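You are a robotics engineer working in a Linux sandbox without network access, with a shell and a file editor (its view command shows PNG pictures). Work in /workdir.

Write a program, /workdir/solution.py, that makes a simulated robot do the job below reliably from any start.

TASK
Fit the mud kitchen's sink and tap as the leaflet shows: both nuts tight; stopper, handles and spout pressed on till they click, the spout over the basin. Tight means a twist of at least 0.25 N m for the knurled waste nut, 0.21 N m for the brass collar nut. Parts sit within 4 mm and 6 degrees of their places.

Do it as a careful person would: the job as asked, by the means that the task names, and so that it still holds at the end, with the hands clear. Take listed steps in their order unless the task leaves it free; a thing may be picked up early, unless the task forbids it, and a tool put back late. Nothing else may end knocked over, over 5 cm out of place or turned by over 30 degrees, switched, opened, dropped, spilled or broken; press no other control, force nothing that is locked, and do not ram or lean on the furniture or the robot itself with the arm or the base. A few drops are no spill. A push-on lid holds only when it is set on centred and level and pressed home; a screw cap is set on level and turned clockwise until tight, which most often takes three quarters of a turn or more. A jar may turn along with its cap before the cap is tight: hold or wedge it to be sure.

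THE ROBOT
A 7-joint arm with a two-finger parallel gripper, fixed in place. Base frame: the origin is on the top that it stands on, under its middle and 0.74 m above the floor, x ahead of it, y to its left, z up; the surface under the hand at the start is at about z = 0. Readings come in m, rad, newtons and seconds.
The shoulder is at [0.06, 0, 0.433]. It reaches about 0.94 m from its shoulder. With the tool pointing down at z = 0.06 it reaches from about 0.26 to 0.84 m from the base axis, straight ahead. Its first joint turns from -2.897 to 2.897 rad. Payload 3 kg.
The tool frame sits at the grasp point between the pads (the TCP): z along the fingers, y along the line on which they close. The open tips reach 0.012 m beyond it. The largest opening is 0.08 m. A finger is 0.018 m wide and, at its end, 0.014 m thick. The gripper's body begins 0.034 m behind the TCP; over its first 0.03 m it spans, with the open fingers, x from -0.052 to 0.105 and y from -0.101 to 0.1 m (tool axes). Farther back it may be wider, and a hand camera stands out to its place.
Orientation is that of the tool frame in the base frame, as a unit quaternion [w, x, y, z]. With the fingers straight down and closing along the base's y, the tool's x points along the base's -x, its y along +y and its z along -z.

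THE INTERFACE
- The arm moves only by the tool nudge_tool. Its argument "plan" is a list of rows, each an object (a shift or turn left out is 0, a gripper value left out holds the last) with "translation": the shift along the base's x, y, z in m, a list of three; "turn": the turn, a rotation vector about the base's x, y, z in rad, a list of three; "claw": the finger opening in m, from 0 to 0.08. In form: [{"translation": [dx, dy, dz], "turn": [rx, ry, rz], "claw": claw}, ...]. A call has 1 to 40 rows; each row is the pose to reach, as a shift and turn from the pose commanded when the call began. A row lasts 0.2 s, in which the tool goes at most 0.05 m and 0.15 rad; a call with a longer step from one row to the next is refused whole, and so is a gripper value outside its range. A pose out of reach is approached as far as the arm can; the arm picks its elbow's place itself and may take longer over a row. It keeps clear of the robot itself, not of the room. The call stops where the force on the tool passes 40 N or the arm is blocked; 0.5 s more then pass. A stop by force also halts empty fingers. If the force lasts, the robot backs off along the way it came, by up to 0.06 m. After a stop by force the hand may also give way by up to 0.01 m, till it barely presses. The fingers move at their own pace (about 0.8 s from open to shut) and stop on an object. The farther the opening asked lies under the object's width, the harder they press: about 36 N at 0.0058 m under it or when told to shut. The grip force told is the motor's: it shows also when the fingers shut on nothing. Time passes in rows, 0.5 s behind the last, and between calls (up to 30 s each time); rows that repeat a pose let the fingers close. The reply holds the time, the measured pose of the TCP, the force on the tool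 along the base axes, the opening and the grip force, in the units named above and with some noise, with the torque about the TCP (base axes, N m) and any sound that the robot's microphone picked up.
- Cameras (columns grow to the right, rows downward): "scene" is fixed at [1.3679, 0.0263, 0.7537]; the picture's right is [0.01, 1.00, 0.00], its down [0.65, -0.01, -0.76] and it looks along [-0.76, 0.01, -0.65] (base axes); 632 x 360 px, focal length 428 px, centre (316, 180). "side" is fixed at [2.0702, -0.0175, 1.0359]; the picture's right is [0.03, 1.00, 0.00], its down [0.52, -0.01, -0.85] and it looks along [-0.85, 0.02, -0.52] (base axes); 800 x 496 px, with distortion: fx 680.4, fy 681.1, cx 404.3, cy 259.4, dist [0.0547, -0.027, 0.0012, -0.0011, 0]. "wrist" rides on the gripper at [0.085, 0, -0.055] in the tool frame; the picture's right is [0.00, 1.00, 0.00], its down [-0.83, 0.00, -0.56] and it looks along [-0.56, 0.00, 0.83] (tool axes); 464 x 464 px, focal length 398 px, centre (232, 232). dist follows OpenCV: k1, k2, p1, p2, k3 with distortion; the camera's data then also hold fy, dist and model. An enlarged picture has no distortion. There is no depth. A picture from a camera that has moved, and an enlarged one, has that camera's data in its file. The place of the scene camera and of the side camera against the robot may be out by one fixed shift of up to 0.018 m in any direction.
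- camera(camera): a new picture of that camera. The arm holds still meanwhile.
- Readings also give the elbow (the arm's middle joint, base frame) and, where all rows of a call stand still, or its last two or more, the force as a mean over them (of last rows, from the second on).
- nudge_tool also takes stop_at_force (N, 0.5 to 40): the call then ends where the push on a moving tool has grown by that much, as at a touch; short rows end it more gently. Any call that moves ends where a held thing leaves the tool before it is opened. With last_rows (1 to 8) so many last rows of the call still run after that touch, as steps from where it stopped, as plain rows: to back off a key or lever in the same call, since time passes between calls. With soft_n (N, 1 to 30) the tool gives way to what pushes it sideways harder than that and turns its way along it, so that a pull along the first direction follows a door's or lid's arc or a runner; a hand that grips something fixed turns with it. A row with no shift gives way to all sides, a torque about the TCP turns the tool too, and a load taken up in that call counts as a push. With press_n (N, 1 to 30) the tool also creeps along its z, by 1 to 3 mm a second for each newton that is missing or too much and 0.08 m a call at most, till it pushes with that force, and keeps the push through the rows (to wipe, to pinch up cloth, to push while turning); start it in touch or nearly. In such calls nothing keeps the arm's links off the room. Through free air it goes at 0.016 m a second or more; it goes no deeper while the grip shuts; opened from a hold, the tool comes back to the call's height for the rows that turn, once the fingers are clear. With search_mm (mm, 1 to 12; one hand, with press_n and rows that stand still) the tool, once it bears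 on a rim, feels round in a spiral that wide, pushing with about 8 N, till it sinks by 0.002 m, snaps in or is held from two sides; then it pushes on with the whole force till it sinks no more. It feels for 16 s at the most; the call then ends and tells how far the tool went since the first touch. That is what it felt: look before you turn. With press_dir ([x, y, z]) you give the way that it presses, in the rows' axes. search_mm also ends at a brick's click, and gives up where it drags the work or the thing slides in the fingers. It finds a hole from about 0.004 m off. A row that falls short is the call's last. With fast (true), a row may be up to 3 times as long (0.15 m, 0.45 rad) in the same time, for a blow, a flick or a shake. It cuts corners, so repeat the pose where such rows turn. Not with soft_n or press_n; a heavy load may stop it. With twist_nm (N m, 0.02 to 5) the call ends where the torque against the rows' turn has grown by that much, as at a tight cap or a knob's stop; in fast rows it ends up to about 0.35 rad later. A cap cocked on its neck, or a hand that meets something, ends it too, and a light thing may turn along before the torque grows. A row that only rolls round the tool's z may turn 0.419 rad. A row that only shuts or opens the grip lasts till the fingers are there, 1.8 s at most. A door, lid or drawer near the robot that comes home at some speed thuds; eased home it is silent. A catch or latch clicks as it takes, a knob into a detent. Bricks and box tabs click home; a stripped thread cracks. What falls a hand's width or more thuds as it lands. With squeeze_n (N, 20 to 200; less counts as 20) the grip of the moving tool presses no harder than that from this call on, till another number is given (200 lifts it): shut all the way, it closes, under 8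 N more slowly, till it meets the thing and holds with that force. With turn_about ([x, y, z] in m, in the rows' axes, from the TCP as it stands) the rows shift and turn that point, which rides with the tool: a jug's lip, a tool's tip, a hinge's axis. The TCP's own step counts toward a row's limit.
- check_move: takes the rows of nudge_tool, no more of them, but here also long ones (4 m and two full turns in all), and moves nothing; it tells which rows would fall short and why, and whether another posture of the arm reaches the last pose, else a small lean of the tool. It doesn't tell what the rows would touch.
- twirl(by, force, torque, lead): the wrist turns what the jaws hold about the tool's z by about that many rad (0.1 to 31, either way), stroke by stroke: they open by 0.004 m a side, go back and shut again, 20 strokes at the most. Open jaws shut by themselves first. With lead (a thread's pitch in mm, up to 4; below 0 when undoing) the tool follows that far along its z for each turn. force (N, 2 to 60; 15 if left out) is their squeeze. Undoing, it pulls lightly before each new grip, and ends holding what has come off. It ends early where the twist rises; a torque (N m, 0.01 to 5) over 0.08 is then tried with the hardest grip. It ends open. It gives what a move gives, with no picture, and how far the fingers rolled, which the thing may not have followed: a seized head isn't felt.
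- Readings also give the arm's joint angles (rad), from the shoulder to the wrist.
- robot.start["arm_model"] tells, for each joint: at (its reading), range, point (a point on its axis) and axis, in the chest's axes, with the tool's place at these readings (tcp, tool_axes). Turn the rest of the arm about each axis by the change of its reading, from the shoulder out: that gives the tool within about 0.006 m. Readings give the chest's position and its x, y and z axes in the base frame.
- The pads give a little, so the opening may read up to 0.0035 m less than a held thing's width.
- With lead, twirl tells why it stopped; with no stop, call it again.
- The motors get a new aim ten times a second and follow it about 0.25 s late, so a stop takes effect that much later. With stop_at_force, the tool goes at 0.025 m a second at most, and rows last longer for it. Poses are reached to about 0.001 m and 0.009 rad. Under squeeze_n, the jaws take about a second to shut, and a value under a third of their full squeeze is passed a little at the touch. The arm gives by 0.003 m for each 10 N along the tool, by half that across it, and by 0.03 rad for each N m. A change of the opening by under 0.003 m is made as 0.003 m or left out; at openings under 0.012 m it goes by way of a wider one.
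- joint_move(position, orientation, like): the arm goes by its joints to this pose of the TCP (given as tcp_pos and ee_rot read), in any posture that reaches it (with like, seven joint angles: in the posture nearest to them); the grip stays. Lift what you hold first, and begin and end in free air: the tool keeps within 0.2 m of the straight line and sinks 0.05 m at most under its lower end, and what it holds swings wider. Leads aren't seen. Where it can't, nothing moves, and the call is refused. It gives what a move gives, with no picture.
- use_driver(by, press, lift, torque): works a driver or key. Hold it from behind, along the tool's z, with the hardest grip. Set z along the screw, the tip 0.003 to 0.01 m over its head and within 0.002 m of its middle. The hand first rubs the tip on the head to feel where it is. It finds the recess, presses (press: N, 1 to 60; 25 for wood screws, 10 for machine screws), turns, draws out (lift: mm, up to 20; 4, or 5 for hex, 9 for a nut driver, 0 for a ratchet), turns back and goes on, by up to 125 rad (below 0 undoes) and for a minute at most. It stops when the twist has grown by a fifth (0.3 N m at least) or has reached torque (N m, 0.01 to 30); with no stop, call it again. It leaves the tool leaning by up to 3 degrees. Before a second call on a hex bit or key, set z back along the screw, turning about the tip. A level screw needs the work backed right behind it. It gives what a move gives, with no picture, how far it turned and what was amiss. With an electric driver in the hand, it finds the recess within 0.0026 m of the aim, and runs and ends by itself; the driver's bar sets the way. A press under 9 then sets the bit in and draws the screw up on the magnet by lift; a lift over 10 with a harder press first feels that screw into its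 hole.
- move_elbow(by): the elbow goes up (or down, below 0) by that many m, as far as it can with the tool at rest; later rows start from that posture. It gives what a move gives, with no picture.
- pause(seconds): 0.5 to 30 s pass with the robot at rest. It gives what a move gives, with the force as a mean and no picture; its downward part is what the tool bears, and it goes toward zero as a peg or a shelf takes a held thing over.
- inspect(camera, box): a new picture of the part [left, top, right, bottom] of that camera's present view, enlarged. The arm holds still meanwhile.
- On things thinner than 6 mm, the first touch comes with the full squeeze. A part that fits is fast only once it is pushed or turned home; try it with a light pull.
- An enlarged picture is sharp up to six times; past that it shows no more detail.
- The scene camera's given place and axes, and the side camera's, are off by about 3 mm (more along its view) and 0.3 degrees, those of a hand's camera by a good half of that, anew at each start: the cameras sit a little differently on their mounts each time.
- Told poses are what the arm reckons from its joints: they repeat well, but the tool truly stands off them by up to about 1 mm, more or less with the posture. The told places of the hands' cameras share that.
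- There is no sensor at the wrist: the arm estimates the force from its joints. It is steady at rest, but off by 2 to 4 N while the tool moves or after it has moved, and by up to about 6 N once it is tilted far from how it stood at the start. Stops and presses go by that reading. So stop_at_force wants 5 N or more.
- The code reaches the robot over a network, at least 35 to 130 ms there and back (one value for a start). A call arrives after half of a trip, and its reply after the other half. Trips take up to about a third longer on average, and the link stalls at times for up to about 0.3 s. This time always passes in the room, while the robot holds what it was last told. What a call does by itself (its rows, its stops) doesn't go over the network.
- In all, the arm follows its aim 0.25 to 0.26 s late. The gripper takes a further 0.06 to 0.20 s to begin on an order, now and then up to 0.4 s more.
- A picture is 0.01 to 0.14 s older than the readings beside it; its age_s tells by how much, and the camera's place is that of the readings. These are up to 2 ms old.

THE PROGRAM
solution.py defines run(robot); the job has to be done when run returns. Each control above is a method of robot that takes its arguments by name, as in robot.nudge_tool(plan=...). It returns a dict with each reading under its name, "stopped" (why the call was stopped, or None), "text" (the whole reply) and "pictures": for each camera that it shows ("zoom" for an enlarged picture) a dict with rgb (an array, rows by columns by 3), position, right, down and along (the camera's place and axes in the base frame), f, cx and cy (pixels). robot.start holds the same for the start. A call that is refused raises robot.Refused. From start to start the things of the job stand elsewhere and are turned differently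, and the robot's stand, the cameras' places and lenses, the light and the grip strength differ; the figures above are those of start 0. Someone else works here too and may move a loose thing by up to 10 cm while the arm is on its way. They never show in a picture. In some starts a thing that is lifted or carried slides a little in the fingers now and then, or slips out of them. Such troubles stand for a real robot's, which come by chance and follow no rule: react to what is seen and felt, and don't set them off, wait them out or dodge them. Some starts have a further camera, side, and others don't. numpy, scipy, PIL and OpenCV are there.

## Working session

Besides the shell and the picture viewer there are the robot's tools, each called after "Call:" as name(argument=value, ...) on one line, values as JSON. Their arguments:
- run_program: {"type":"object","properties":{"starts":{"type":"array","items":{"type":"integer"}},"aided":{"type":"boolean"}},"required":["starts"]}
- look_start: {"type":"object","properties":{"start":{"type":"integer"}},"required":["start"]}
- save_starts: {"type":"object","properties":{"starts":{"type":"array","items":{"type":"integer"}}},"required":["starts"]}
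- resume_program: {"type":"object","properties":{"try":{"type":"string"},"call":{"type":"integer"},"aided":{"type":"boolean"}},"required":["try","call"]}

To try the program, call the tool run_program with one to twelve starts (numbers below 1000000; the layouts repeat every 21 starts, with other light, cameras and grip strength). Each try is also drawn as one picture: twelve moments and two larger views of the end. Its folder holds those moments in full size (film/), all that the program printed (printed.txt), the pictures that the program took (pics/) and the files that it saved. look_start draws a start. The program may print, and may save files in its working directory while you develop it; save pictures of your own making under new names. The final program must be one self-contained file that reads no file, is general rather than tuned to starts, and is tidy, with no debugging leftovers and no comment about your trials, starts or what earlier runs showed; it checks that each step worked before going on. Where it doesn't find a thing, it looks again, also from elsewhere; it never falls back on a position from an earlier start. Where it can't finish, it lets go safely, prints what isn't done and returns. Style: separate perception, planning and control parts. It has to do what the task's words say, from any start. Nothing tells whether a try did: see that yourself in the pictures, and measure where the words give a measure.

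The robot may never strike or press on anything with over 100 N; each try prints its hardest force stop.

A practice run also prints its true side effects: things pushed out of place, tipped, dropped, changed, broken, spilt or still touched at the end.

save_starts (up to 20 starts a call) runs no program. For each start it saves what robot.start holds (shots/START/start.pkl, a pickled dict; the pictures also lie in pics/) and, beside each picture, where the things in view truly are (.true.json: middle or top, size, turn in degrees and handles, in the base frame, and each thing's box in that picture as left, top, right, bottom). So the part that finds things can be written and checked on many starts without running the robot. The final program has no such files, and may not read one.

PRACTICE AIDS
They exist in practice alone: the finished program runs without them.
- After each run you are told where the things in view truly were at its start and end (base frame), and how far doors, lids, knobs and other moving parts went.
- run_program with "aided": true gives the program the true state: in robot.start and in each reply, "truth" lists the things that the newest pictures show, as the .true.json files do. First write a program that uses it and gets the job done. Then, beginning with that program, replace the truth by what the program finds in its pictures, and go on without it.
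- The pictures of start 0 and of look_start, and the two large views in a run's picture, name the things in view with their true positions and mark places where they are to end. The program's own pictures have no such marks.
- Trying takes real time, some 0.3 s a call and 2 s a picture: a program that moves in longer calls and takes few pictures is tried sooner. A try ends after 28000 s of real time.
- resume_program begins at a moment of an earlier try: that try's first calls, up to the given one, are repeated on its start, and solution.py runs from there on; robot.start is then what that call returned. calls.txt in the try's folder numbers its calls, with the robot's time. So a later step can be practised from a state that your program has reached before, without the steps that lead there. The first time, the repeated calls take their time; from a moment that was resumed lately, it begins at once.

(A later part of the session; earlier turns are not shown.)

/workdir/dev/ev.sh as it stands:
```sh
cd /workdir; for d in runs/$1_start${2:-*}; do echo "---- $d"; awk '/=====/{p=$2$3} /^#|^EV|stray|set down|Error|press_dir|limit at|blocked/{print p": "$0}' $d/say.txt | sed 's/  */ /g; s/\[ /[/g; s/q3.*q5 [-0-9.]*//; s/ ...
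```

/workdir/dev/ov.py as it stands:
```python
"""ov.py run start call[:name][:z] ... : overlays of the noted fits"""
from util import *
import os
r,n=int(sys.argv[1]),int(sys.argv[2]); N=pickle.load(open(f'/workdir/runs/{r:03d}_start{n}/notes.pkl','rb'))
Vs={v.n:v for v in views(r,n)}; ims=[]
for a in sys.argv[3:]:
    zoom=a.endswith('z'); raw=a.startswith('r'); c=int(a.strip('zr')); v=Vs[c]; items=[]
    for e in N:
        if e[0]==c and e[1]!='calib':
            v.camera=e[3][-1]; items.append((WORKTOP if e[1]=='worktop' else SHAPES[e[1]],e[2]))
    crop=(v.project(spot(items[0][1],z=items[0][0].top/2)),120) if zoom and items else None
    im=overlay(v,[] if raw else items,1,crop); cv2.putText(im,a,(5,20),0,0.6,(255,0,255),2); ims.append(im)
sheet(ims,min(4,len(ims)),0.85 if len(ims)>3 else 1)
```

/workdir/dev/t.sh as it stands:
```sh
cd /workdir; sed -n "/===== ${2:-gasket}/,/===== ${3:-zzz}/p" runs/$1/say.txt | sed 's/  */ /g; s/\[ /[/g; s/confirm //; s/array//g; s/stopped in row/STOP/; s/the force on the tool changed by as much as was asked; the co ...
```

Call:
run_program(starts=[46,47,48,49,50,51,52,53,54,55,56,57], aided=true)

```text
start 46: the program ran to its end; ended at 1016 s after 429 calls; force stops 0; side effects: none; picture: runs/068_start46/film.png
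truly, at the start (base frame, m): small steel basin middle [0.441, -0.761, 0.031], turned 92.0 degrees; red waste seal middle [0.284, -0.643, 0.018], turned 115.0 degrees; black tap gasket middle [0.294, -0.072, 0.023], turned 87.0 degrees; chrome tap bridge middle [0.42, -0.143, 0.01], turned 96.0 degrees; knurled waste nut middle [0.175, -0.677, 0.009], turned 97.0 degrees; black sink stopper middle [0.262, -0.725, 0.015], turned 89.0 degrees; brass collar nut middle [0.555, -0.215, 0.007], turned 95.0 degrees; red tap handle middle [0.505, -0.084, 0.013], turned 67.0 degrees; blue tap handle middle [0.483, -0.008, 0.013], turned 82.0 degrees; swan neck spout middle [0.249, -0.01, 0.069], turned -3.0 degrees; leaflet middle [0.074, -0.39, 0.133], turned 91.0 degrees; tap parts board middle [0.274, -0.05, 0.015], turned 87.0 degrees
truly, at the end (base frame, m): small steel basin middle [0.434, -0.402, 0.067], turned -155.0 degrees; red waste seal middle [0.434, -0.4, 0.041], turned 93.0 degrees; black tap gasket middle [0.298, -0.401, 0.097], turned 90.0 degrees; chrome tap bridge middle [0.298, -0.4, 0.109], turned 90.0 degrees; knurled waste nut middle [0.434, -0.4, 0.052], turned 109.0 degrees; black sink stopper middle [0.434, -0.4, 0.069], turned 89.0 degrees; brass collar nut middle [0.298, -0.4, 0.126], turned -60.0 degrees; red tap handle middle [0.298, -0.458, 0.135], turned 0.0 degrees; blue tap handle middle [0.298, -0.342, 0.135], turned -1.0 degrees; swan neck spout middle [0.339, -0.4, 0.193], turned 89.0 degrees; leaflet middle [0.074, -0.39, 0.133], turned 91.0 degrees

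start 47: the program ran to its end; ended at 1016 s after 443 calls; force stops 0; side effects: none; picture: runs/068_start47/film.png
truly, at the start (base frame, m): small steel basin middle [0.809, -0.123, 0.031], turned 140.0 degrees; red waste seal middle [0.63, -0.234, 0.018], turned 142.0 degrees; black tap gasket middle [0.276, 0.191, 0.023], turned 137.0 degrees; chrome tap bridge middle [0.348, 0.246, 0.01], turned 128.0 degrees; knurled waste nut middle [0.611, -0.369, 0.009], turned 125.0 degrees; black sink stopper middle [0.834, -0.338, 0.015], turned 131.0 degrees; brass collar nut middle [0.51, 0.267, 0.007], turned 162.0 degrees; red tap handle middle [0.419, 0.359, 0.013], turned 107.0 degrees; blue tap handle middle [0.321, 0.379, 0.013], turned 179.0 degrees; swan neck spout middle [0.2, 0.195, 0.069], turned 47.0 degrees; leaflet middle [0.305, -0.238, 0.133], turned 144.0 degrees; ribbed seal rest middle [0.63, -0.234, 0.008], turned 142.0 degrees
truly, at the end (base frame, m): small steel basin middle [0.555, 0.059, 0.067], turned -159.0 degrees; red waste seal middle [0.554, 0.06, 0.041], turned -168.0 degrees; black tap gasket middle [0.459, -0.037, 0.097], turned 135.0 degrees; chrome tap bridge middle [0.458, -0.037, 0.109], turned 135.0 degrees; knurled waste nut middle [0.554, 0.06, 0.052], turned 23.0 degrees; black sink stopper middle [0.554, 0.06, 0.069], turned 102.0 degrees; brass collar nut middle [0.458, -0.037, 0.126], turned 3.0 degrees; red tap handle middle [0.499, -0.078, 0.135], turned 45.0 degrees; blue tap handle middle [0.417, 0.004, 0.135], turned 135.0 degrees; swan neck spout middle [0.487, -0.007, 0.193], turned 135.0 degrees; leaflet middle [0.305, -0.238, 0.133], turned 144.0 degrees; tap parts board middle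 [0.247, 0.189, 0.015], turned 137.0 degrees

start 48: the program ran to its end; ended at 938 s after 429 calls; force stops 0; side effects: none; picture: runs/068_start48/film.png
truly, at the start (base frame, m): small steel basin middle [0.474, -0.654, 0.031], turned 86.0 degrees; red waste seal middle [0.289, -0.59, 0.018], turned 98.0 degrees; black tap gasket middle [0.292, -0.055, 0.023], turned 82.0 degrees; chrome tap bridge middle [0.396, 0.01, 0.01], turned 95.0 degrees; knurled waste nut middle [0.259, -0.696, 0.009], turned 88.0 degrees; black sink stopper middle [0.333, -0.673, 0.015], turned 124.0 degrees; brass collar nut middle [0.517, -0.129, 0.007], turned 101.0 degrees; red tap handle middle [0.483, -0.052, 0.013], turned 47.0 degrees; blue tap handle middle [0.524, 0.028, 0.013], turned 120.0 degrees; swan neck spout middle [0.252, 0.01, 0.069], turned -8.0 degrees; leaflet middle [0.065, -0.417, 0.133], turned 100.0 degrees; ribbed seal rest middle [0.289, -0.59, 0.008], turned 98.0 degrees
truly, at the end (base frame, m): small steel basin middle [0.433, -0.35, 0.067], turned 132.0 degrees; red waste seal middle [0.434, -0.35, 0.041], turned 68.0 degrees; black tap gasket middle [0.298, -0.351, 0.097], turned 90.0 degrees; chrome tap bridge middle [0.297, -0.35, 0.109], turned 90.0 degrees; knurled waste nut middle [0.434, -0.35, 0.052], turned -175.0 degrees; black sink stopper middle [0.434, -0.35, 0.069], turned 106.0 degrees; brass collar nut middle [0.298, -0.35, 0.126], turned -10.0 degrees; red tap handle middle [0.298, -0.408, 0.135], turned -1.0 degrees; blue tap handle middle [0.298, -0.292, 0.135], turned 90.0 degrees; swan neck spout middle [0.339, -0.35, 0.193], turned 90.0 degrees; leaflet middle [0.065, -0.417, 0.133], turned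 100.0 degrees; tap parts board middle [0.274, -0.032, 0.015], turned 82.0 degrees

start 49: the program ran to its end; ended at 1500 s after 755 calls; force stops 0; side effects: none; picture: runs/068_start49/film.png
truly, at the start (base frame, m): small steel basin middle [0.793, -0.162, 0.031], turned 151.0 degrees; red waste seal middle [0.646, -0.245, 0.018], turned 130.0 degrees; black tap gasket middle [0.271, 0.175, 0.023], turned 134.0 degrees; chrome tap bridge middle [0.32, 0.258, 0.01], turned 119.0 degrees; knurled waste nut middle [0.621, -0.359, 0.009], turned 146.0 degrees; black sink stopper middle [0.672, -0.403, 0.015], turned 102.0 degrees; brass collar nut middle [0.422, 0.297, 0.007], turned 152.0 degrees; red tap handle middle [0.371, 0.336, 0.013], turned 115.0 degrees; blue tap handle middle [0.268, 0.398, 0.013], turned 157.0 degrees; swan neck spout middle [0.195, 0.183, 0.069], turned 44.0 degrees; leaflet middle [0.33, -0.236, 0.133], turned 120.0 degrees; ribbed seal rest middle [0.646, -0.245, 0.008], turned 130.0 degrees
truly, at the end (base frame, m): small steel basin middle [0.555, 0.059, 0.067], turned -137.0 degrees; red waste seal middle [0.554, 0.06, 0.041], turned 167.0 degrees; black tap gasket middle [0.459, -0.037, 0.097], turned 134.0 degrees; chrome tap bridge middle [0.458, -0.037, 0.109], turned 135.0 degrees; knurled waste nut middle [0.554, 0.06, 0.052], turned -142.0 degrees; black sink stopper middle [0.554, 0.06, 0.069], turned 169.0 degrees; brass collar nut middle [0.458, -0.037, 0.126], turned -59.0 degrees; red tap handle middle [0.499, -0.078, 0.135], turned 45.0 degrees; blue tap handle middle [0.417, 0.004, 0.135], turned 135.0 degrees; swan neck spout middle [0.487, -0.007, 0.193], turned 136.0 degrees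; leaflet middle [0.33, -0.236, 0.133], turned 120.0 degrees; tap parts board middle [0.242, 0.175, 0.015], turned 134.0 degrees

start 50: the program ran to its end; ended at 1074 s after 464 calls; force stops 0; side effects: none; picture: runs/068_start50/film.png
truly, at the start (base frame, m): small steel basin middle [0.763, 0.454, 0.031], turned 166.0 degrees; red waste seal middle [0.692, 0.283, 0.018], turned 179.0 degrees; black tap gasket middle [0.097, 0.321, 0.023], turned -179.0 degrees; chrome tap bridge middle [0.081, 0.4, 0.01], turned 178.0 degrees; knurled waste nut middle [0.787, 0.27, 0.009], turned 174.0 degrees; black sink stopper middle [0.777, 0.169, 0.015], turned -147.0 degrees; brass collar nut middle [0.21, 0.395, 0.007], turned -179.0 degrees; red tap handle middle [0.159, 0.487, 0.013], turned 152.0 degrees; blue tap handle middle [0.007, 0.498, 0.013], turned -146.0 degrees; swan neck spout middle [0.039, 0.271, 0.069], turned 91.0 degrees; tap parts board middle [0.078, 0.3, 0.015], turned -179.0 degrees
truly, at the end (base frame, m): small steel basin middle [0.45, 0.433, 0.067], turned -126.0 degrees; red waste seal middle [0.45, 0.434, 0.041], turned -125.0 degrees; black tap gasket middle [0.451, 0.299, 0.097], turned 180.0 degrees; chrome tap bridge middle [0.451, 0.299, 0.109], turned -180.0 degrees; knurled waste nut middle [0.45, 0.434, 0.052], turned -153.0 degrees; black sink stopper middle [0.45, 0.434, 0.069], turned -149.0 degrees; brass collar nut middle [0.45, 0.298, 0.126], turned 48.0 degrees; red tap handle middle [0.508, 0.298, 0.135], turned 90.0 degrees; blue tap handle middle [0.392, 0.298, 0.135], turned 180.0 degrees; swan neck spout middle [0.45, 0.339, 0.193], turned 180.0 degrees; leaflet middle [0.451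, 0.082, 0.133], turned -167.0 degrees

start 51: the program ran to its end; ended at 1208 s after 533 calls; force stops 0; side effects: none; picture: runs/068_start51/film.png
truly, at the start (base frame, m): small steel basin middle [0.455, -0.648, 0.031], turned 69.0 degrees; red waste seal middle [0.278, -0.625, 0.018], turned 85.0 degrees; black tap gasket middle [0.3, -0.027, 0.023], turned 74.0 degrees; chrome tap bridge middle [0.414, -0.081, 0.01], turned 79.0 degrees; knurled waste nut middle [0.245, -0.708, 0.009], turned 86.0 degrees; black sink stopper middle [0.301, -0.777, 0.015], turned 90.0 degrees; brass collar nut middle [0.528, -0.109, 0.007], turned 110.0 degrees; red tap handle middle [0.512, -0.027, 0.013], turned 64.0 degrees; blue tap handle middle [0.445, 0.057, 0.013], turned 149.0 degrees; swan neck spout middle [0.269, 0.044, 0.069], turned -16.0 degrees; tap parts board middle [0.285, -0.002, 0.015], turned 74.0 degrees
truly, at the end (base frame, m): small steel basin middle [0.433, -0.349, 0.067], turned 117.0 degrees; red waste seal middle [0.434, -0.35, 0.041], turned 134.0 degrees; black tap gasket middle [0.297, -0.351, 0.097], turned -90.0 degrees; chrome tap bridge middle [0.298, -0.35, 0.109], turned 90.0 degrees; knurled waste nut middle [0.434, -0.35, 0.052], turned 42.0 degrees; black sink stopper middle [0.434, -0.35, 0.069], turned 79.0 degrees; brass collar nut middle [0.298, -0.35, 0.126], turned 1.0 degrees; red tap handle middle [0.298, -0.408, 0.135], turned 0.0 degrees; blue tap handle middle [0.298, -0.292, 0.135], turned 90.0 degrees; swan neck spout middle [0.339, -0.35, 0.193], turned 90.0 degrees; leaflet middle [0.06, -0.384, 0.133], turned 77.0 degrees

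start 52: the program ran to its end; ended at 1130 s after 519 calls; force stops 3, the hardest at 47 N; side effects: none; picture: runs/068_start52/film.png
truly, at the start (base frame, m): small steel basin middle [0.784, 0.43, 0.031], turned -172.0 degrees; red waste seal middle [0.698, 0.221, 0.018], turned -173.0 degrees; black tap gasket middle [0.23, 0.203, 0.023], turned -141.0 degrees; chrome tap bridge middle [0.145, 0.397, 0.01], turned -164.0 degrees; knurled waste nut middle [0.796, 0.211, 0.009], turned 169.0 degrees; black sink stopper middle [0.784, 0.272, 0.015], turned -180.0 degrees; brass collar nut middle [0.222, 0.553, 0.007], turned -161.0 degrees; red tap handle middle [0.143, 0.522, 0.013], turned 146.0 degrees; blue tap handle middle [0.011, 0.445, 0.013], turned 167.0 degrees; swan neck spout middle [0.215, 0.128, 0.069], turned 129.0 degrees; leaflet middle [0.605, 0.035, 0.133], turned -173.0 degrees
truly, at the end (base frame, m): small steel basin middle [0.45, 0.432, 0.067], turned -158.0 degrees; red waste seal middle [0.45, 0.434, 0.041], turned -126.0 degrees; black tap gasket middle [0.451, 0.298, 0.097], turned -179.0 degrees; chrome tap bridge middle [0.45, 0.298, 0.109], turned -180.0 degrees; knurled waste nut middle [0.45, 0.434, 0.052], turned 146.0 degrees; black sink stopper middle [0.45, 0.434, 0.069], turned -180.0 degrees; brass collar nut middle [0.45, 0.298, 0.126], turned 5.0 degrees; red tap handle middle [0.508, 0.298, 0.135], turned 90.0 degrees; blue tap handle middle [0.392, 0.298, 0.135], turned 90.0 degrees; swan neck spout middle [0.45, 0.339, 0.193], turned -180.0 degrees; tap parts board middle [0.228, 0.174, 0.015], turned -141.0 degrees

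start 53: the program ran to its end; ended at 968 s after 427 calls; force stops 0; side effects: none; picture: runs/068_start53/film.png
truly, at the start (base frame, m): small steel basin middle [0.741, 0.462, 0.031], turned 179.0 degrees; red waste seal middle [0.742, 0.318, 0.018], turned -175.0 degrees; black tap gasket middle [0.138, 0.319, 0.023], turned -178.0 degrees; chrome tap bridge middle [0.086, 0.395, 0.01], turned -173.0 degrees; knurled waste nut middle [0.783, 0.197, 0.009], turned -164.0 degrees; black sink stopper middle [0.856, 0.213, 0.015], turned 179.0 degrees; brass collar nut middle [0.194, 0.553, 0.007], turned -161.0 degrees; red tap handle middle [0.117, 0.476, 0.013], turned 164.0 degrees; blue tap handle middle [-0.01, 0.475, 0.013], turned 176.0 degrees; swan neck spout middle [0.081, 0.268, 0.069], turned 92.0 degrees; leaflet middle [0.415, 0.078, 0.133], turned 177.0 degrees
truly, at the end (base frame, m): small steel basin middle [0.45, 0.433, 0.067], turned 133.0 degrees; red waste seal middle [0.45, 0.434, 0.041], turned -158.0 degrees; black tap gasket middle [0.45, 0.298, 0.097], turned -180.0 degrees; chrome tap bridge middle [0.45, 0.298, 0.109], turned 180.0 degrees; knurled waste nut middle [0.45, 0.434, 0.052], turned -70.0 degrees; black sink stopper middle [0.45, 0.434, 0.069], turned 67.0 degrees; brass collar nut middle [0.45, 0.298, 0.126], turned 29.0 degrees; red tap handle middle [0.508, 0.298, 0.135], turned 90.0 degrees; blue tap handle middle [0.392, 0.298, 0.135], turned 90.0 degrees; swan neck spout middle [0.45, 0.339, 0.193], turned 180.0 degrees; leaflet middle [0.415, 0.078, 0.133], turned 177.0 degrees

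start 54: the program ran to its end; ended at 1391 s after 554 calls; force stops 0; side effects: none; picture: runs/068_start54/film.png
truly, at the start (base frame, m): small steel basin middle [0.767, 0.463, 0.031], turned 166.0 degrees; red waste seal middle [0.661, 0.203, 0.018], turned 179.0 degrees; black tap gasket middle [0.096, 0.305, 0.023], turned 176.0 degrees; chrome tap bridge middle [0.095, 0.399, 0.01], turned -175.0 degrees; knurled waste nut middle [0.794, 0.271, 0.009], turned 157.0 degrees; black sink stopper middle [0.802, 0.164, 0.015], turned -173.0 degrees; brass collar nut middle [0.196, 0.556, 0.007], turned -150.0 degrees; red tap handle middle [0.22, 0.472, 0.013], turned 146.0 degrees; blue tap handle middle [0.011, 0.513, 0.013], turned -134.0 degrees; swan neck spout middle [0.034, 0.26, 0.069], turned 86.0 degrees; leaflet middle [0.415, 0.017, 0.133], turned -174.0 degrees; ribbed seal rest middle [0.661, 0.203, 0.008], turned 179.0 degrees
truly, at the end (base frame, m): small steel basin middle [0.451, 0.434, 0.067], turned -124.0 degrees; red waste seal middle [0.45, 0.434, 0.041], turned -180.0 degrees; black tap gasket middle [0.451, 0.298, 0.097], turned -180.0 degrees; chrome tap bridge middle [0.45, 0.297, 0.109], turned 180.0 degrees; knurled waste nut middle [0.45, 0.434, 0.052], turned 79.0 degrees; black sink stopper middle [0.45, 0.434, 0.069], turned -83.0 degrees; brass collar nut middle [0.45, 0.298, 0.126], turned 26.0 degrees; red tap handle middle [0.508, 0.298, 0.135], turned 90.0 degrees; blue tap handle middle [0.392, 0.298, 0.135], turned 180.0 degrees; swan neck spout middle [0.45, 0.339, 0.193], turned 179.0 degrees; leaflet middle [0.415, 0.017, 0.133], turned -174.0 degrees

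start 55: the program ran to its end; ended at 1032 s after 458 calls; force stops 0; side effects: none; picture: runs/068_start55/film.png
truly, at the start (base frame, m): small steel basin middle [0.745, 0.461, 0.031], turned 158.0 degrees; red waste seal middle [0.689, 0.212, 0.018], turned -148.0 degrees; black tap gasket middle [0.158, 0.32, 0.023], turned 172.0 degrees; chrome tap bridge middle [0.127, 0.412, 0.01], turned -179.0 degrees; knurled waste nut middle [0.785, 0.189, 0.009], turned 162.0 degrees; black sink stopper middle [0.853, 0.192, 0.015], turned -176.0 degrees; brass collar nut middle [0.231, 0.472, 0.007], turned -160.0 degrees; red tap handle middle [0.144, 0.521, 0.013], turned 178.0 degrees; blue tap handle middle [0.071, 0.52, 0.013], turned -144.0 degrees; swan neck spout middle [0.092, 0.28, 0.069], turned 82.0 degrees; leaflet middle [0.381, 0.052, 0.133], turned 177.0 degrees; tap parts board middle [0.135, 0.302, 0.015], turned 172.0 degrees
truly, at the end (base frame, m): small steel basin middle [0.45, 0.432, 0.067], turned -157.0 degrees; red waste seal middle [0.45, 0.434, 0.041], turned -104.0 degrees; black tap gasket middle [0.451, 0.298, 0.097], turned 180.0 degrees; chrome tap bridge middle [0.451, 0.298, 0.109], turned -180.0 degrees; knurled waste nut middle [0.45, 0.434, 0.052], turned 37.0 degrees; black sink stopper middle [0.45, 0.434, 0.069], turned 72.0 degrees; brass collar nut middle [0.45, 0.298, 0.126], turned -35.0 degrees; red tap handle middle [0.508, 0.298, 0.135], turned 91.0 degrees; blue tap handle middle [0.392, 0.298, 0.135], turned 179.0 degrees; swan neck spout middle [0.45, 0.339, 0.193], turned 180.0 degrees; leaflet middle [0.381, 0.052, 0.133], turned 177.0 degrees; tap parts board middle [0.135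, 0.302, 0.015], turned 172.0 degrees

start 56: the program ran to its end; ended at 1378 s after 694 calls; force stops 0; side effects: none; picture: runs/068_start56/film.png
truly, at the start (base frame, m): small steel basin middle [0.792, 0.426, 0.031], turned 180.0 degrees; red waste seal middle [0.697, 0.281, 0.018], turned 176.0 degrees; black tap gasket middle [0.099, 0.305, 0.023], turned 179.0 degrees; chrome tap bridge middle [0.149, 0.411, 0.01], turned 170.0 degrees; knurled waste nut middle [0.778, 0.197, 0.009], turned 151.0 degrees; black sink stopper middle [0.781, 0.283, 0.015], turned -146.0 degrees; brass collar nut middle [0.232, 0.503, 0.007], turned 172.0 degrees; red tap handle middle [0.158, 0.511, 0.013], turned 151.0 degrees; blue tap handle middle [0.059, 0.489, 0.013], turned -160.0 degrees; swan neck spout middle [0.039, 0.257, 0.069], turned 89.0 degrees; tap parts board middle [0.079, 0.285, 0.015], turned 179.0 degrees
truly, at the end (base frame, m): small steel basin middle [0.449, 0.434, 0.067], turned -91.0 degrees; red waste seal middle [0.45, 0.434, 0.041], turned -137.0 degrees; black tap gasket middle [0.45, 0.298, 0.097], turned -180.0 degrees; chrome tap bridge middle [0.45, 0.298, 0.109], turned 180.0 degrees; knurled waste nut middle [0.45, 0.434, 0.052], turned 66.0 degrees; black sink stopper middle [0.45, 0.434, 0.069], turned -56.0 degrees; brass collar nut middle [0.45, 0.298, 0.125], turned 63.0 degrees; red tap handle middle [0.508, 0.298, 0.135], turned 89.0 degrees; blue tap handle middle [0.392, 0.298, 0.135], turned 179.0 degrees; swan neck spout middle [0.435, 0.372, 0.1], turned 95.0 degrees; leaflet middle [0.447, 0.048, 0.133], turned -170.0 degrees; ribbed seal rest middle [0.697, 0.282, 0.008], turned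 176.0 degrees

start 57: the program ran to its end; ended at 1003 s after 435 calls; force stops 0; side effects: none; picture: runs/068_start57/film.png
truly, at the start (base frame, m): small steel basin middle [0.881, -0.267, 0.031], turned 146.0 degrees; red waste seal middle [0.627, -0.355, 0.018], turned 140.0 degrees; black tap gasket middle [0.297, 0.131, 0.023], turned 143.0 degrees; chrome tap bridge middle [0.359, 0.197, 0.01], turned 136.0 degrees; knurled waste nut middle [0.689, -0.424, 0.009], turned 153.0 degrees; black sink stopper middle [0.71, -0.333, 0.015], turned 129.0 degrees; brass collar nut middle [0.515, 0.252, 0.007], turned 133.0 degrees; red tap handle middle [0.441, 0.261, 0.013], turned 138.0 degrees; blue tap handle middle [0.298, 0.31, 0.013], turned 149.0 degrees; swan neck spout middle [0.22, 0.127, 0.069], turned 54.0 degrees; tap parts board middle [0.268, 0.126, 0.015], turned 143.0 degrees; leaflet middle [0.33, -0.233, 0.133], turned 132.0 degrees
truly, at the end (base frame, m): small steel basin middle [0.624, -0.009, 0.067], turned 178.0 degrees; red waste seal middle [0.625, -0.011, 0.041], turned -174.0 degrees; black tap gasket middle [0.529, -0.108, 0.097], turned 135.0 degrees; chrome tap bridge middle [0.529, -0.107, 0.109], turned 135.0 degrees; knurled waste nut middle [0.625, -0.011, 0.052], turned -114.0 degrees; black sink stopper middle [0.625, -0.011, 0.069], turned -164.0 degrees; brass collar nut middle [0.529, -0.107, 0.126], turned -86.0 degrees; red tap handle middle [0.57, -0.148, 0.135], turned 135.0 degrees; blue tap handle middle [0.488, -0.066, 0.135], turned 45.0 degrees; swan neck spout middle [0.558, -0.078, 0.193], turned 135.0 degrees; leaflet middle [0.33, -0.233, 0.133], turned 132.0 degrees
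```

```bash
cd /workdir; sh dev/ev.sh 068
```

```text
---- runs/068_start46
---- runs/068_start47
stopper: # the stopper is no longer where it was
stopper: * 145 stray stopper 0.78 mid [768.4 -283.5 14.4] tilt 0 true [769.0, -284.0, 15.0] tilt 0
---- runs/068_start48
seal: # a move was stopped: row 18: the held thing left the tool
stopper: 156 nudge 4 {'press_n': 10, 'search_mm': 3.0, 'press_dir': [0, 0, -1]} t346 [433.8 -350.4 82.8] F [-0.4, 0.8, 0.4] w 0.0149  the tool went si
bridge: 278 nudge 4 {'press_n': 10, 'search_mm': 3.0, 'press_dir': [0, 0, -1]} t520 [297.7 -349.5 122.7] F [0.5, 0.1, -1.4] w 0.0376  the tool went si
bluehandle: 375 nudge 4 {'press_n': 10, 'search_mm': 3.0, 'press_dir': [0, 0, -1]} t848 [298. -292.2 142.5] F [0.1, -0.8, 0.8] w 0.0319  the tool went
---- runs/068_start49
bluehandle: # the blue handle is no longer where it was
bluehandle: * 682 stray blue handle 0.82 mid [351.9 395.6 13.4] tilt 2 true [352.0, 396.0, 13.0] tilt 0
---- runs/068_start50
gasket: * 205 stray gasket 0.93 mid [104.7 320.4 23. ] tilt 176 true [105.0, 320.0, 23.0] tilt 0
---- runs/068_start51
stopper: # a move was stopped: row 16: the held thing left the tool
stopper: * 153 stray stopper 0.17 mid [436.2 -352.9 40.6] tilt 136 true [185.0, -818.0, 13.0] tilt 119
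stopper: * 167 stray stopper 0.73 mid [185.2 -818.7 12.3] tilt 117 true [185.0, -818.0, 13.0] tilt 119
stopper: * 180 set down stopper 0.8741 0.7 [0.292 -0.772 0.009 1. ]
stopper: * 194 stray stopper 0.83 mid [289.2 -769.5 14.1] tilt 0 true [289.0, -769.0, 15.0] tilt 0
collarnut: # a move was stopped: row 6: the held thing left the tool
collarnut: * 387 stray collar nut 0.95 mid [529.1 -115.9 5.6] tilt 180 true [528.0, -116.0, 7.0] tilt 0
---- runs/068_start52
basin: # the basin has moved in the fingers
basin: # the basin has moved in the fingers
basin: * 55 set down basin 0.0722 0.2481 [0.783 0.427 0.003 1. ]
basin: # the basin cannot be brought to its seat in this grip
basin: * 70 stray basin 0.92 mid [772.7 404.2 30.4] tilt 1 true [773.0, 404.0, 31.0] tilt 0
basin: # the basin is no longer where it was
basin: * 92 stray basin 0.92 mid [743.4 360.7 30.3] tilt 0 true [743.0, 361.0, 31.0] tilt 0
gasket: 236 nudge 3 t531 [244. 215.3 72.9] F [-0.3, 0.9, 0.9] w 0.0559  row 3:  limit at 40 N 
gasket: # a move was stopped: row 3:  limit at 40 N 
gasket: 241 nudge 3 t539 [244.3 215.3 73.1] F [-0.6, 0.3, 0.5] w 0.0559  row 3:  limit at 40 N 
gasket: # a move was stopped: row 3:  limit at 40 N 
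gasket: 253 nudge 9 {'saf': 10} t574 [269.9 224. 80. ] F [-1.6, -0.8, 1.5] w 0.0559  row 2:  limit at 47 N 
gasket: # no way is free
---- runs/068_start53
---- runs/068_start54
spout: # a move was stopped: row 6: the held thing left the tool
spout: * 405 stray spout 0.39 mid [8. 230.8 62.7] tilt 100 true [48.0, 242.0, 23.0] tilt 108
spout: * 417 stray spout 0.13 mid [87.4 255.7 66.3] tilt 2 true [48.0, 242.0, 23.0] tilt 108
spout: * 433 stray spout 0.09 mid [469.3 325.2 124. ] tilt 160 true [48.0, 242.0, 23.0] tilt 108
spout: * 444 stray spout 0.19 mid [416.1 312. 164.4] tilt 161 true [48.0, 242.0, 23.0] tilt 108
spout: * 454 stray spout 0.20 mid [478.8 308.1 145.1] tilt 150 true [48.0, 242.0, 23.0] tilt 108
spout: * 469 stray spout 0.70 mid [47.8 243.6 23.6] tilt 108 true [48.0, 242.0, 23.0] tilt 108
spout: # no way is free
spout: * 485 set down spout 0.0143 0.7034 [-0.031 0.582 0.013 1. ]
spout: # the spout cannot be brought to its seat in this grip
spout: * 502 stray spout 0.68 mid [15.1 529.7 10.3] tilt 93 true [16.0, 528.0, 10.0] tilt 93
---- runs/068_start55
collarnut: # the collar nut is no longer where it was
collarnut: * 322 stray collar nut 0.92 mid [137.9 464.6 6.8] tilt 0 true [138.0, 465.0, 7.0] tilt 0
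---- runs/068_start56
basin: # the basin has moved in the fingers
bridge: 272 nudge 4 {'press_n': 10, 'search_mm': 3.0, 'press_dir': [0, 0, -1]} t559 [454. 297. 123.2] F [1.4, -0.7, 0.7] w 0.0376  the tool went since
spout: 400 nudge 4 {'press_n': 10, 'search_mm': 5, 'press_dir': [0, 0, -1]} t952 [447.8 348.3 207.1] F [2.0, 0.4, 1.4] w 0.0147  the tool went since t
spout: # the spout does not go onto its seat
spout: # the spout could not be fitted; not done: spout
---- runs/068_start57
redhandle: # the red handle is no longer where it was
redhandle: * 336 stray red handle 0.82 mid [388.7 256.5 13.7] tilt 1 true [389.0, 256.0, 13.0] tilt 0
```

```bash
cd /workdir; sh dev/t.sh 068_start56 spout | head -130
```

```text
===== spout
 376 4 t900 [372.5 279.7 248.8] F [0.6, 0.9, 1.1] w 0.0499 
 377 26 t906 [47.7 290.6 166.4] F [-0.8, 1.6, 4.0] w 0.0499 
 378 joint 0 t908 [48. 291. 166.2] F [1.0, 1.5, 3.6] w 0.0499 
* 380 spout sup 0.77 col 0.96 [-4.2 255.8 10.4] d [0.9 -1.7 0. ] r [0. 0. -0.006]
 381 3 t910 [48.6 277.4 149.2] F [0.7, 1.4, 3.2] w 0.0499 
 382 8 {'saf': 10} t913 [47.4 254.2 116.1] F [1.2, 1.2, 2.4] w 0.0499 
* 384 spout sup 0.72 col 0.82 [-2.6 256.1 10.4] d [1.6 0.3 0. ] r [-0. 0. 0.001]
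 385 1 t915 [48.8 255.5 116.6] F [0.4, -0.5, 2.6] w 0.0499 
 386 4 t917 [48.8 255.5 116.7] F [1.4, 0.0, 2.6] w 0.0147 
 387 6 t919 [48.7 255. 156.5] F [1.4, 1.1, 1.4] w 0.0147 
* 389 spout sup 0.81 col 1.00 [-3.3 255.3 50.8] d [-0.4 -0.4 0.6] r [-0.004 0.002 -0.015]
 390 17 t926 [369. 359.3 292.3] F [1.0, -0.3, -0.3] w 0.0147 
 391 joint 0 t927 [368.7 359.3 293. ] F [1.6, -0.1, -0.6] w 0.0147 
 392 11 t930 [448.4 344.8 273.3] F [0.4, -0.5, 1.4] w 0.0147 
* 394 spout sup 0.83 col 1.00 [449. 294.7 166.5] d [-1.6 -0.5 0.4] r [-0. 0.014 0.003]
 395 1 {'saf': 7} t933 [447.5 345.3 270.1] F [1.5, 0.3, 0.8] w 0.0147 
 396 1 {'saf': 7} t934 [447.8 345.4 266.6] F [1.7, 0.0, 0.1] w 0.0147 
 397 1 {'saf': 7} t934 [447.8 345.6 263.4] F [0.9, 0.5, -1.2] w 0.0147 
 398 1 {'saf': 7} t935 [447.8 345.5 260.1] F [1.6, 0.0, -0.1] w 0.0147 
 399 6 {'saf': 7} t936 [448.3 345.8 257.9] F [1.0, -0.7, -0.5] w 0.0147  STOP 3: 
 400 4 {'press_n': 10, 'search_mm': 5, 'press_dir': [0, 0, -1]} t952 [447.8 348.3 207.1] F [2.0, 0.4, 1.4] w 0.0147  the tool went since the
* 400 set on spout 107.8827 [-12.594 -0.535 -28.117]
# the spout does not go onto its seat; trying again
 401 9 {'saf': 28} t954 [448.2 348.2 246.9] F [1.5, 0.1, 0.9] w 0.0147 
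* 403 spout sup 0.80 col 1.00 [436.9 268.3 159.7] d [-17.7 12.4 9.7] r [0.056 0.177 -0.121]
 404 8 t958 [446.9 345.1 274.6] F [1.0, 0.9, -1.3] w 0.0147 
* 406 spout sup 0.53 col 1.00 [442.3 322. 157.4] d [25. 5.9 -8.9] r [0.074 -0.225 0.094]
 407 2 {'saf': 7} t961 [448.1 345.1 271.2] F [1.9, -0.5, -1.6] w 0.0147 
 408 1 {'saf': 7} t962 [448.2 345.7 267.7] F [1.5, 0.3, 0.3] w 0.0147 
 409 1 {'saf': 7} t963 [447.4 346.1 264.9] F [2.5, -0.3, 0.8] w 0.0147 
 410 1 {'saf': 7} t964 [448.3 345.7 261.7] F [0.9, -0.2, -0.3] w 0.0147 
 411 6 {'saf': 7} t966 [448.6 346.1 237.9] F [1.5, 0.5, 0.0] w 0.0147 
* 411 set on spout 128.4401 [0.85 0.146 -7.56 ]
 412 4 t967 [448.6 346.3 247.9] F [1.7, 1.1, -0.6] w 0.0448 
 413 10 {'saf': 15} t970 [416.6 346. 286. ] F [1.4, 0.0, 1.3] w 0.0448 
 414 40 t979 [449.3 301.8 300.9] F [1.2, 1.5, 0.1] w 0.0498 
 415 20 t983 [449.7 299.2 291.2] F [0.8, 0.9, 0.4] w 0.0498 
 416 joint 0 t984 [449.5 299.3 291.3] F [0.9, 1.0, 0.6] w 0.0498 
 417 1 t985 [449.6 298.8 271.7] F [1.2, -0.1, -0.3] w 0.0498 
* 419 spout sup 0.43 col 0.99 [446.6 296.3 124.5] d [-1.6 1.6 -4. ] r [0.002 -0.01 -0.076]
 420 2 t988 [448.2 296.4 267.8] F [0.0, 1.3, -0.9] w 0.0498 
* 422 spout sup 0.55 col 0.99 [446.1 294.2 121.8] d [-2.1 0.3 -2.7] r [-0.021 -0.014 0.056]
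 423 1 t990 [444.5 292.5 264.8] F [-0.1, 0.7, 0.1] w 0.0498 
* 425 spout sup 0.54 col 0.98 [445.5 294.3 121.5] d [0. 0.6 -0.3] r [0.012 0. 0.023]
 426 3 t993 [445.4 291.9 243.8] F [0.2, 1.9, 1.5] w 0.0498 
 427 9 {'saf': 10} t996 [445.8 293.6 204.1] F [-0.7, -0.2, -0.9] w 0.0498 
* 429 spout sup 0.49 col 0.59 [445.5 294.4 121.8] d [0.1 -0.1 0.3] r [0.001 0.001 0.001]
 430 4 t999 [445.8 293.5 204.1] F [-0.6, 0.0, -0.9] w 0.0 
# the spout is not in the fingers; trying again
 431 9 {'saf': 28} t1002 [445.4 293.5 244.2] F [0.5, 0.6, -1.4] w 0.0 
 432 15 t1005 [367. 297. 387.8] F [1.0, 0.3, 2.4] w 0.0794 
* 434 spout sup 0.41 col 0.88 [449.5 297.1 141.3] d [0.1 -1. 6.1] r [-0.012 -0.003 -0.004]
* 434 inspect spout [0.001 0.007 0.012]
 435 4 t1009 [367. 297.1 387.7] F [1.0, 0.3, 2.1] w 0.0502 
 436 13 t1012 [438.8 301. 301. ] F [-0.6, 0.9, 0.0] w 0.0502 
 437 4 t1014 [449.3 299. 284.1] F [0.3, 1.1, -0.2] w 0.0502 
* 439 spout sup 0.50 col 0.99 [445.7 290.4 141.3] d [-6.7 3.7 0. ] r [0. -0. 0.03]
 440 1 t1016 [444.8 292.1 284.2] F [-0.5, 0.6, 0.5] w 0.0502 
* 442 spout sup 0.49 col 1.00 [445.8 284.3 141.3] d [-6.1 0.1 0. ] r [0. -0. 0.027]
 443 1 t1019 [444.9 285.6 283.9] F [-0.4, 1.7, 0.9] w 0.0502 
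* 445 spout sup 0.51 col 0.99 [447. 281.2 141.3] d [-3.1 -1. 0. ] r [-0. 0. -0.027]
 446 3 t1022 [446.3 282.3 264.2] F [0.3, 0.9, 0.6] w 0.0502 
 447 9 {'saf': 10} t1024 [446.9 282.7 224.5] F [-0.4, 1.8, 1.8] w 0.0502 
* 449 spout sup 0.53 col 0.63 [445.4 279.2 141.3] d [-2. 1.6 0. ] r [0. -0. 0.017]
 450 1 t1026 [445.1 281.4 224.6] F [-0.2, 1.1, 0.9] w 0.0502 
 451 4 t1028 [445.1 281.4 224.5] F [0.9, 0.1, 0.1] w 0.0 
# the spout is not in the fingers; trying again
 452 8 {'saf': 28} t1030 [444.6 281. 264.1] F [0.2, 0.7, -1.0] w 0.0 
 453 15 t1034 [367.4 298. 387.5] F [-0.3, 1.0, -1.3] w 0.08 
* 455 spout sup 0.46 col 0.89 [448.1 292.2 140.7] d [-4.8 0.4 5.5] r [0.005 0.016 -0.019]
* 455 inspect spout [0.005 0.006 0.019]
 456 4 t1038 [367.5 298. 387.4] F [-0.3, 1.0, -1.3] w 0.0499 
 457 13 t1041 [438.7 298.9 301.1] F [0.6, 1.1, 0.5] w 0.0499 
 458 4 t1042 [449.8 295.5 283.4] F [0.4, 0.6, -0.1] w 0.0499 
* 460 spout sup 0.48 col 0.98 [445. 283.6 140.7] d [-8.7 2.9 -0.2] r [-0.001 0.001 0.048]
 461 1 t1045 [445.7 288.9 283.8] F [0.3, 0.6, 0.7] w 0.0499 
* 463 spout sup 0.53 col 0.98 [447.2 281.2 140.7] d [-2.4 -2.1 -0. ] r [0.001 -0.001 -0.081]
 464 3 t1048 [448.5 285.8 264. ] F [1.3, 1.6, 0.2] w 0.0499 
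 465 8 {'saf': 10} t1050 [448.3 285.1 224.1] F [0.2, 0.0, 0.6] w 0.0499 
* 467 spout sup 0.57 col 0.55 [447.5 276.3 140.7] d [-4.9 -0.6 -0.1] r [-0. 0. 0.013]
 468 2 t1052 [448.4 279.7 222.8] F [1.0, 1.9, 0.4] w 0.0499 
 469 4 t1054 [448.4 280. 222.8] F [-0.2, 1.5, -0.3] w 0.0 
# the spout is not in the fingers; trying again
 470 8 {'saf': 28} t1057 [448.1 279.4 263.6] F [-1.1, 0.3, -0.8] w 0.0 
 471 14 t1060 [367.2 297.6 387.1] F [0.7, 1.0, -0.1] w 0.0798 
* 473 spout sup 0.44 col 0.89 [449.2 292.4 140.3] d [-4.6 -0.7 5.1] r [0.002 0.011 -0.015]
* 473 inspect spout [0.005 0.006 0.015]
 474 4 t1064 [367.4 297.6 387.1] F [0.9, 1.2, 0.0] w 0.0498 
 475 13 t1067 [439.3 298.4 300.2] F [0.1, -0.2, -0.5] w 0.0498 
 476 4 t1069 [450.3 295.5 283.5] F [0.7, 0.6, -0.5] w 0.0498 
* 478 spout sup 0.51 col 0.98 [450.8 288.9 140.3] d [-3.5 -1.7 -0. ] r [-0. 0. 0.001]
 479 3 t1071 [451.7 292.1 263.2] F [1.0, -0.1, 0.6] w 0.0498 
 480 8 {'saf': 10} t1074 [451.6 291.8 223.3] F [0.2, 0.9, -0.4] w 0.0498 
* 482 spout sup 0.44 col 0.62 [450.3 287.2 140.3] d [-1.7 0.5 -0. ] r [0. -0. -0.02]
 483 1 t1076 [450.9 290.2 223. ] F [-0.2, -0.1, -0.1] w 0.0498 
 484 4 t1078 [450.9 289.9 223.4] F [-0.2, 0.6, -0.8] w 0.0 
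# the spout is not in the fingers; trying again
 485 8 {'saf': 28} t1080 [450.8 289.9 263.7] F [-0.4, 1.2, -0.5] w 0.0 
 486 14 t1084 [367.7 297.3 386.7] F [0.2, 0.0, -1.1] w 0.0797 
* 488 spout sup 0.45 col 0.89 [448.2 291.8 140.1] d [-5.2 0.3 4.8] r [0.018 0.013 -0.011]
* 488 inspect spout [0.005 0.006 0.022]
 489 4 t1087 [367.6 297.2 386.9] F [0.6, 0.1, -1.8] w 0.0498 
 490 13 t1091 [440.7 298.9 299.8] F [0.0, 0.3, 0.0] w 0.0498 
 491 4 t1092 [452. 296.3 283.8] F [-0.7, 2.0, 0.6] w 0.0498 
* 493 spout sup 0.50 col 1.00 [445.7 288.6 140.1] d [-3.2 2.4 -0.1] r [-0. 0.001 0.023]
 494 1 t1095 [448.5 292.7 282.1] F [0.0, 0.8, -0.2] w 0.0498 
* 496 spout sup 0.45 col 1.00 [445.6 289. 140.1] d [0.4 0.1 0. ] r [-0. 0. 0.015]
 497 3 t1097 [448.5 292.8 262. ] F [-0.2, -0.5, -0.6] w 0.0498 
 498 8 {'saf': 10} t1100 [447. 292. 222.2] F [0.7, 0.0, 0.0] w 0.0498 
* 500 spout sup 0.46 col 0.66 [444.7 285.7 140.1] d [-3.3 1. -0.1] r [-0. 0. 0.011]
 501 1 t1102 [446.7 289. 222.8] F [0.2, 0.9, -0.4] w 0.0498 
 502 4 t1104 [446.6 288.6 223.3] F [1.4, 2.3, 0.0] w 0.0 
# the spout is not in the fingers; trying again
 503 8 {'saf': 28} t1106 [445.9 288.5 262.6] F [2.3, 1.5, -0.8] w 0.0 
 504 15 t1110 [368.1 298. 388.3] F [0.8, 0.5, 0.9] w 0.08 
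* 506 spout sup 0.43 col 0.88 [445.2 291.4 132.2] d [-5.6 3.2 -3.1] r [-0.001 -0.008 -0.001]
* 506 inspect spout [0.006 -0.002 0.008]
 507 4 t1114 [368.1 298.1 388.1] F [0.7, 0.5, 0.9] w 0.0499 
 508 13 t1117 [436. 294.9 292.4] F [-0.3, 1.3, 0.5] w 0.0499 
 509 4 t1118 [445.7 292. 275.3] F [1.1, 0.4, -0.8] w 0.0499 
* 511 spout sup 0.57 col 0.99 [445.9 285.9 132.2] d [-5.5 -0.7 0.1] r [-0. -0. -0.032]
 512 1 t1121 [446.4 287.1 275.1] F [0.4, 1.5, -0.4] w 0.0499 
* 514 spout sup 0.54 col 0.98 [445.1 286.5 132.2] d [0.6 0.9 -0. ] r [0. 0. 0.039]
 515 3 t1124 [446. 287.2 254.6] F [0.0, -0.2, -0.2] w 0.0499 
 516 8 {'saf': 10} t1126 [445.4 287.4 215.3] F [0.8, 1.2, 1.1] w 0.0499 
* 518 spout sup 0.49 col 0.66 [443.3 287.9 132.2] d [1.3 1.8 -0. ] r [-0. -0. -0.007]
 519 1 t1128 [444.1 289.4 215.2] F [1.0, 0.0, -0.1] w 0.0499 
 520 4 t1130 [444.1 289.4 215.2] F [-0.7, 1.4, -0.3] w 0.0 
# the spout is not in the fingers; trying again
```

```bash
cd /workdir/dev; python ov.py 068 56 389 394 403 406 419 434 439 r434 2>&1 | tail -3; grep -E "^ +400 " ../runs/068_start56/say.txt | cut -c1-420; cd ..; grep -h -A3 "set on spout" runs/06[058]*/say.txt | grep -c . ; grep -h "spout" runs/06[058]_*/say.txt | grep "set on"
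```

```text
   400 nudge 4 {'press_n': 10, 'search_mm': 5, 'press_dir': [0, 0, -1]} t952 [447.8 348.3 207.1] F [2.0, 0.4, 1.4] w 0.0147 q3 -0.32 q5 -1.29 the tool went since the first touch: [-0.0006, 0.0017, -0.0497] stopped in row 4: it sank and bears again, or is held from two sides; the commanded pose is now the measured one
169
* 432 set on spout 135.6656 [ 0.532 -0.54  -0.334]
* 394 set on spout 135.6607 [ 0.185 -0.354 -0.339]
* 497 set on spout 134.9127 [ 0.189 -0.111 -1.087]
* 461 set on spout 133.7348 [ 0.604 -0.975 -2.265]
* 418 set on spout 134.4606 [ 0.047 -0.22  -1.539]
* 393 set on spout 135.2818 [ 0.183  0.156 -0.718]
* 409 set on spout 135.7152 [-0.189 -0.355 -0.285]
* 435 set on spout 134.6903 [ 0.788 -0.847 -1.31 ]
* 388 set on spout 134.472 [ 0.645  0.154 -1.528]
* 408 set on spout 134.6522 [ 0.681  0.202 -1.348]
* 392 set on spout 136.1651 [ 0.261 -0.238  0.165]
* 435 set on spout 134.6079 [ 0.498 -0.471 -1.392]
* 387 set on spout 136.1828 [ 0.693 -0.126  0.183]
* 390 set on spout 134.3237 [ 0.965 -0.763 -1.676]
* 402 set on spout 134.5818 [ 0.646 -0.707 -1.418]
* 400 set on spout 134.6552 [ 0.263  0.508 -1.345]
* 457 set on spout 133.8492 [ 0.82  -0.503 -2.151]
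* 461 set on spout 135.1714 [ 0.608 -0.732 -0.829]
* 428 set on spout 133.6468 [ 0.636  0.389 -2.353]
* 397 set on spout 134.1444 [ 0.437  0.314 -1.856]
* 404 set on spout 134.5278 [ 0.665 -0.707 -1.472]
* 410 set on spout 135.0218 [ 0.114  0.565 -0.978]
* 422 set on spout 134.4089 [ 0.768 -1.    -1.591]
* 403 set on spout 134.0999 [-0.013 -0.383 -1.9  ]
* 734 set on spout 135.5787 [ 0.298 -0.308 -0.421]
* 443 set on spout 135.8109 [ 0.547 -0.125 -0.189]
* 508 set on spout 134.504 [ 1.153 -0.048 -1.496]
* 498 set on spout 134.6407 [ 0.588 -0.599 -1.359]
* 408 set on spout 134.4436 [ 0.201 -0.038 -1.556]
* 529 set on spout 138.0514 [-0.052 -0.166  2.051]
* 439 set on spout 134.54 [ 0.576 -0.331 -1.46 ]
* 400 set on spout 107.8827 [-12.594  -0.535 -28.117]
* 411 set on spout 128.4401 [ 0.85   0.146 -7.56 ]
* 414 set on spout 134.7536 [ 0.587  0.402 -1.246]
```

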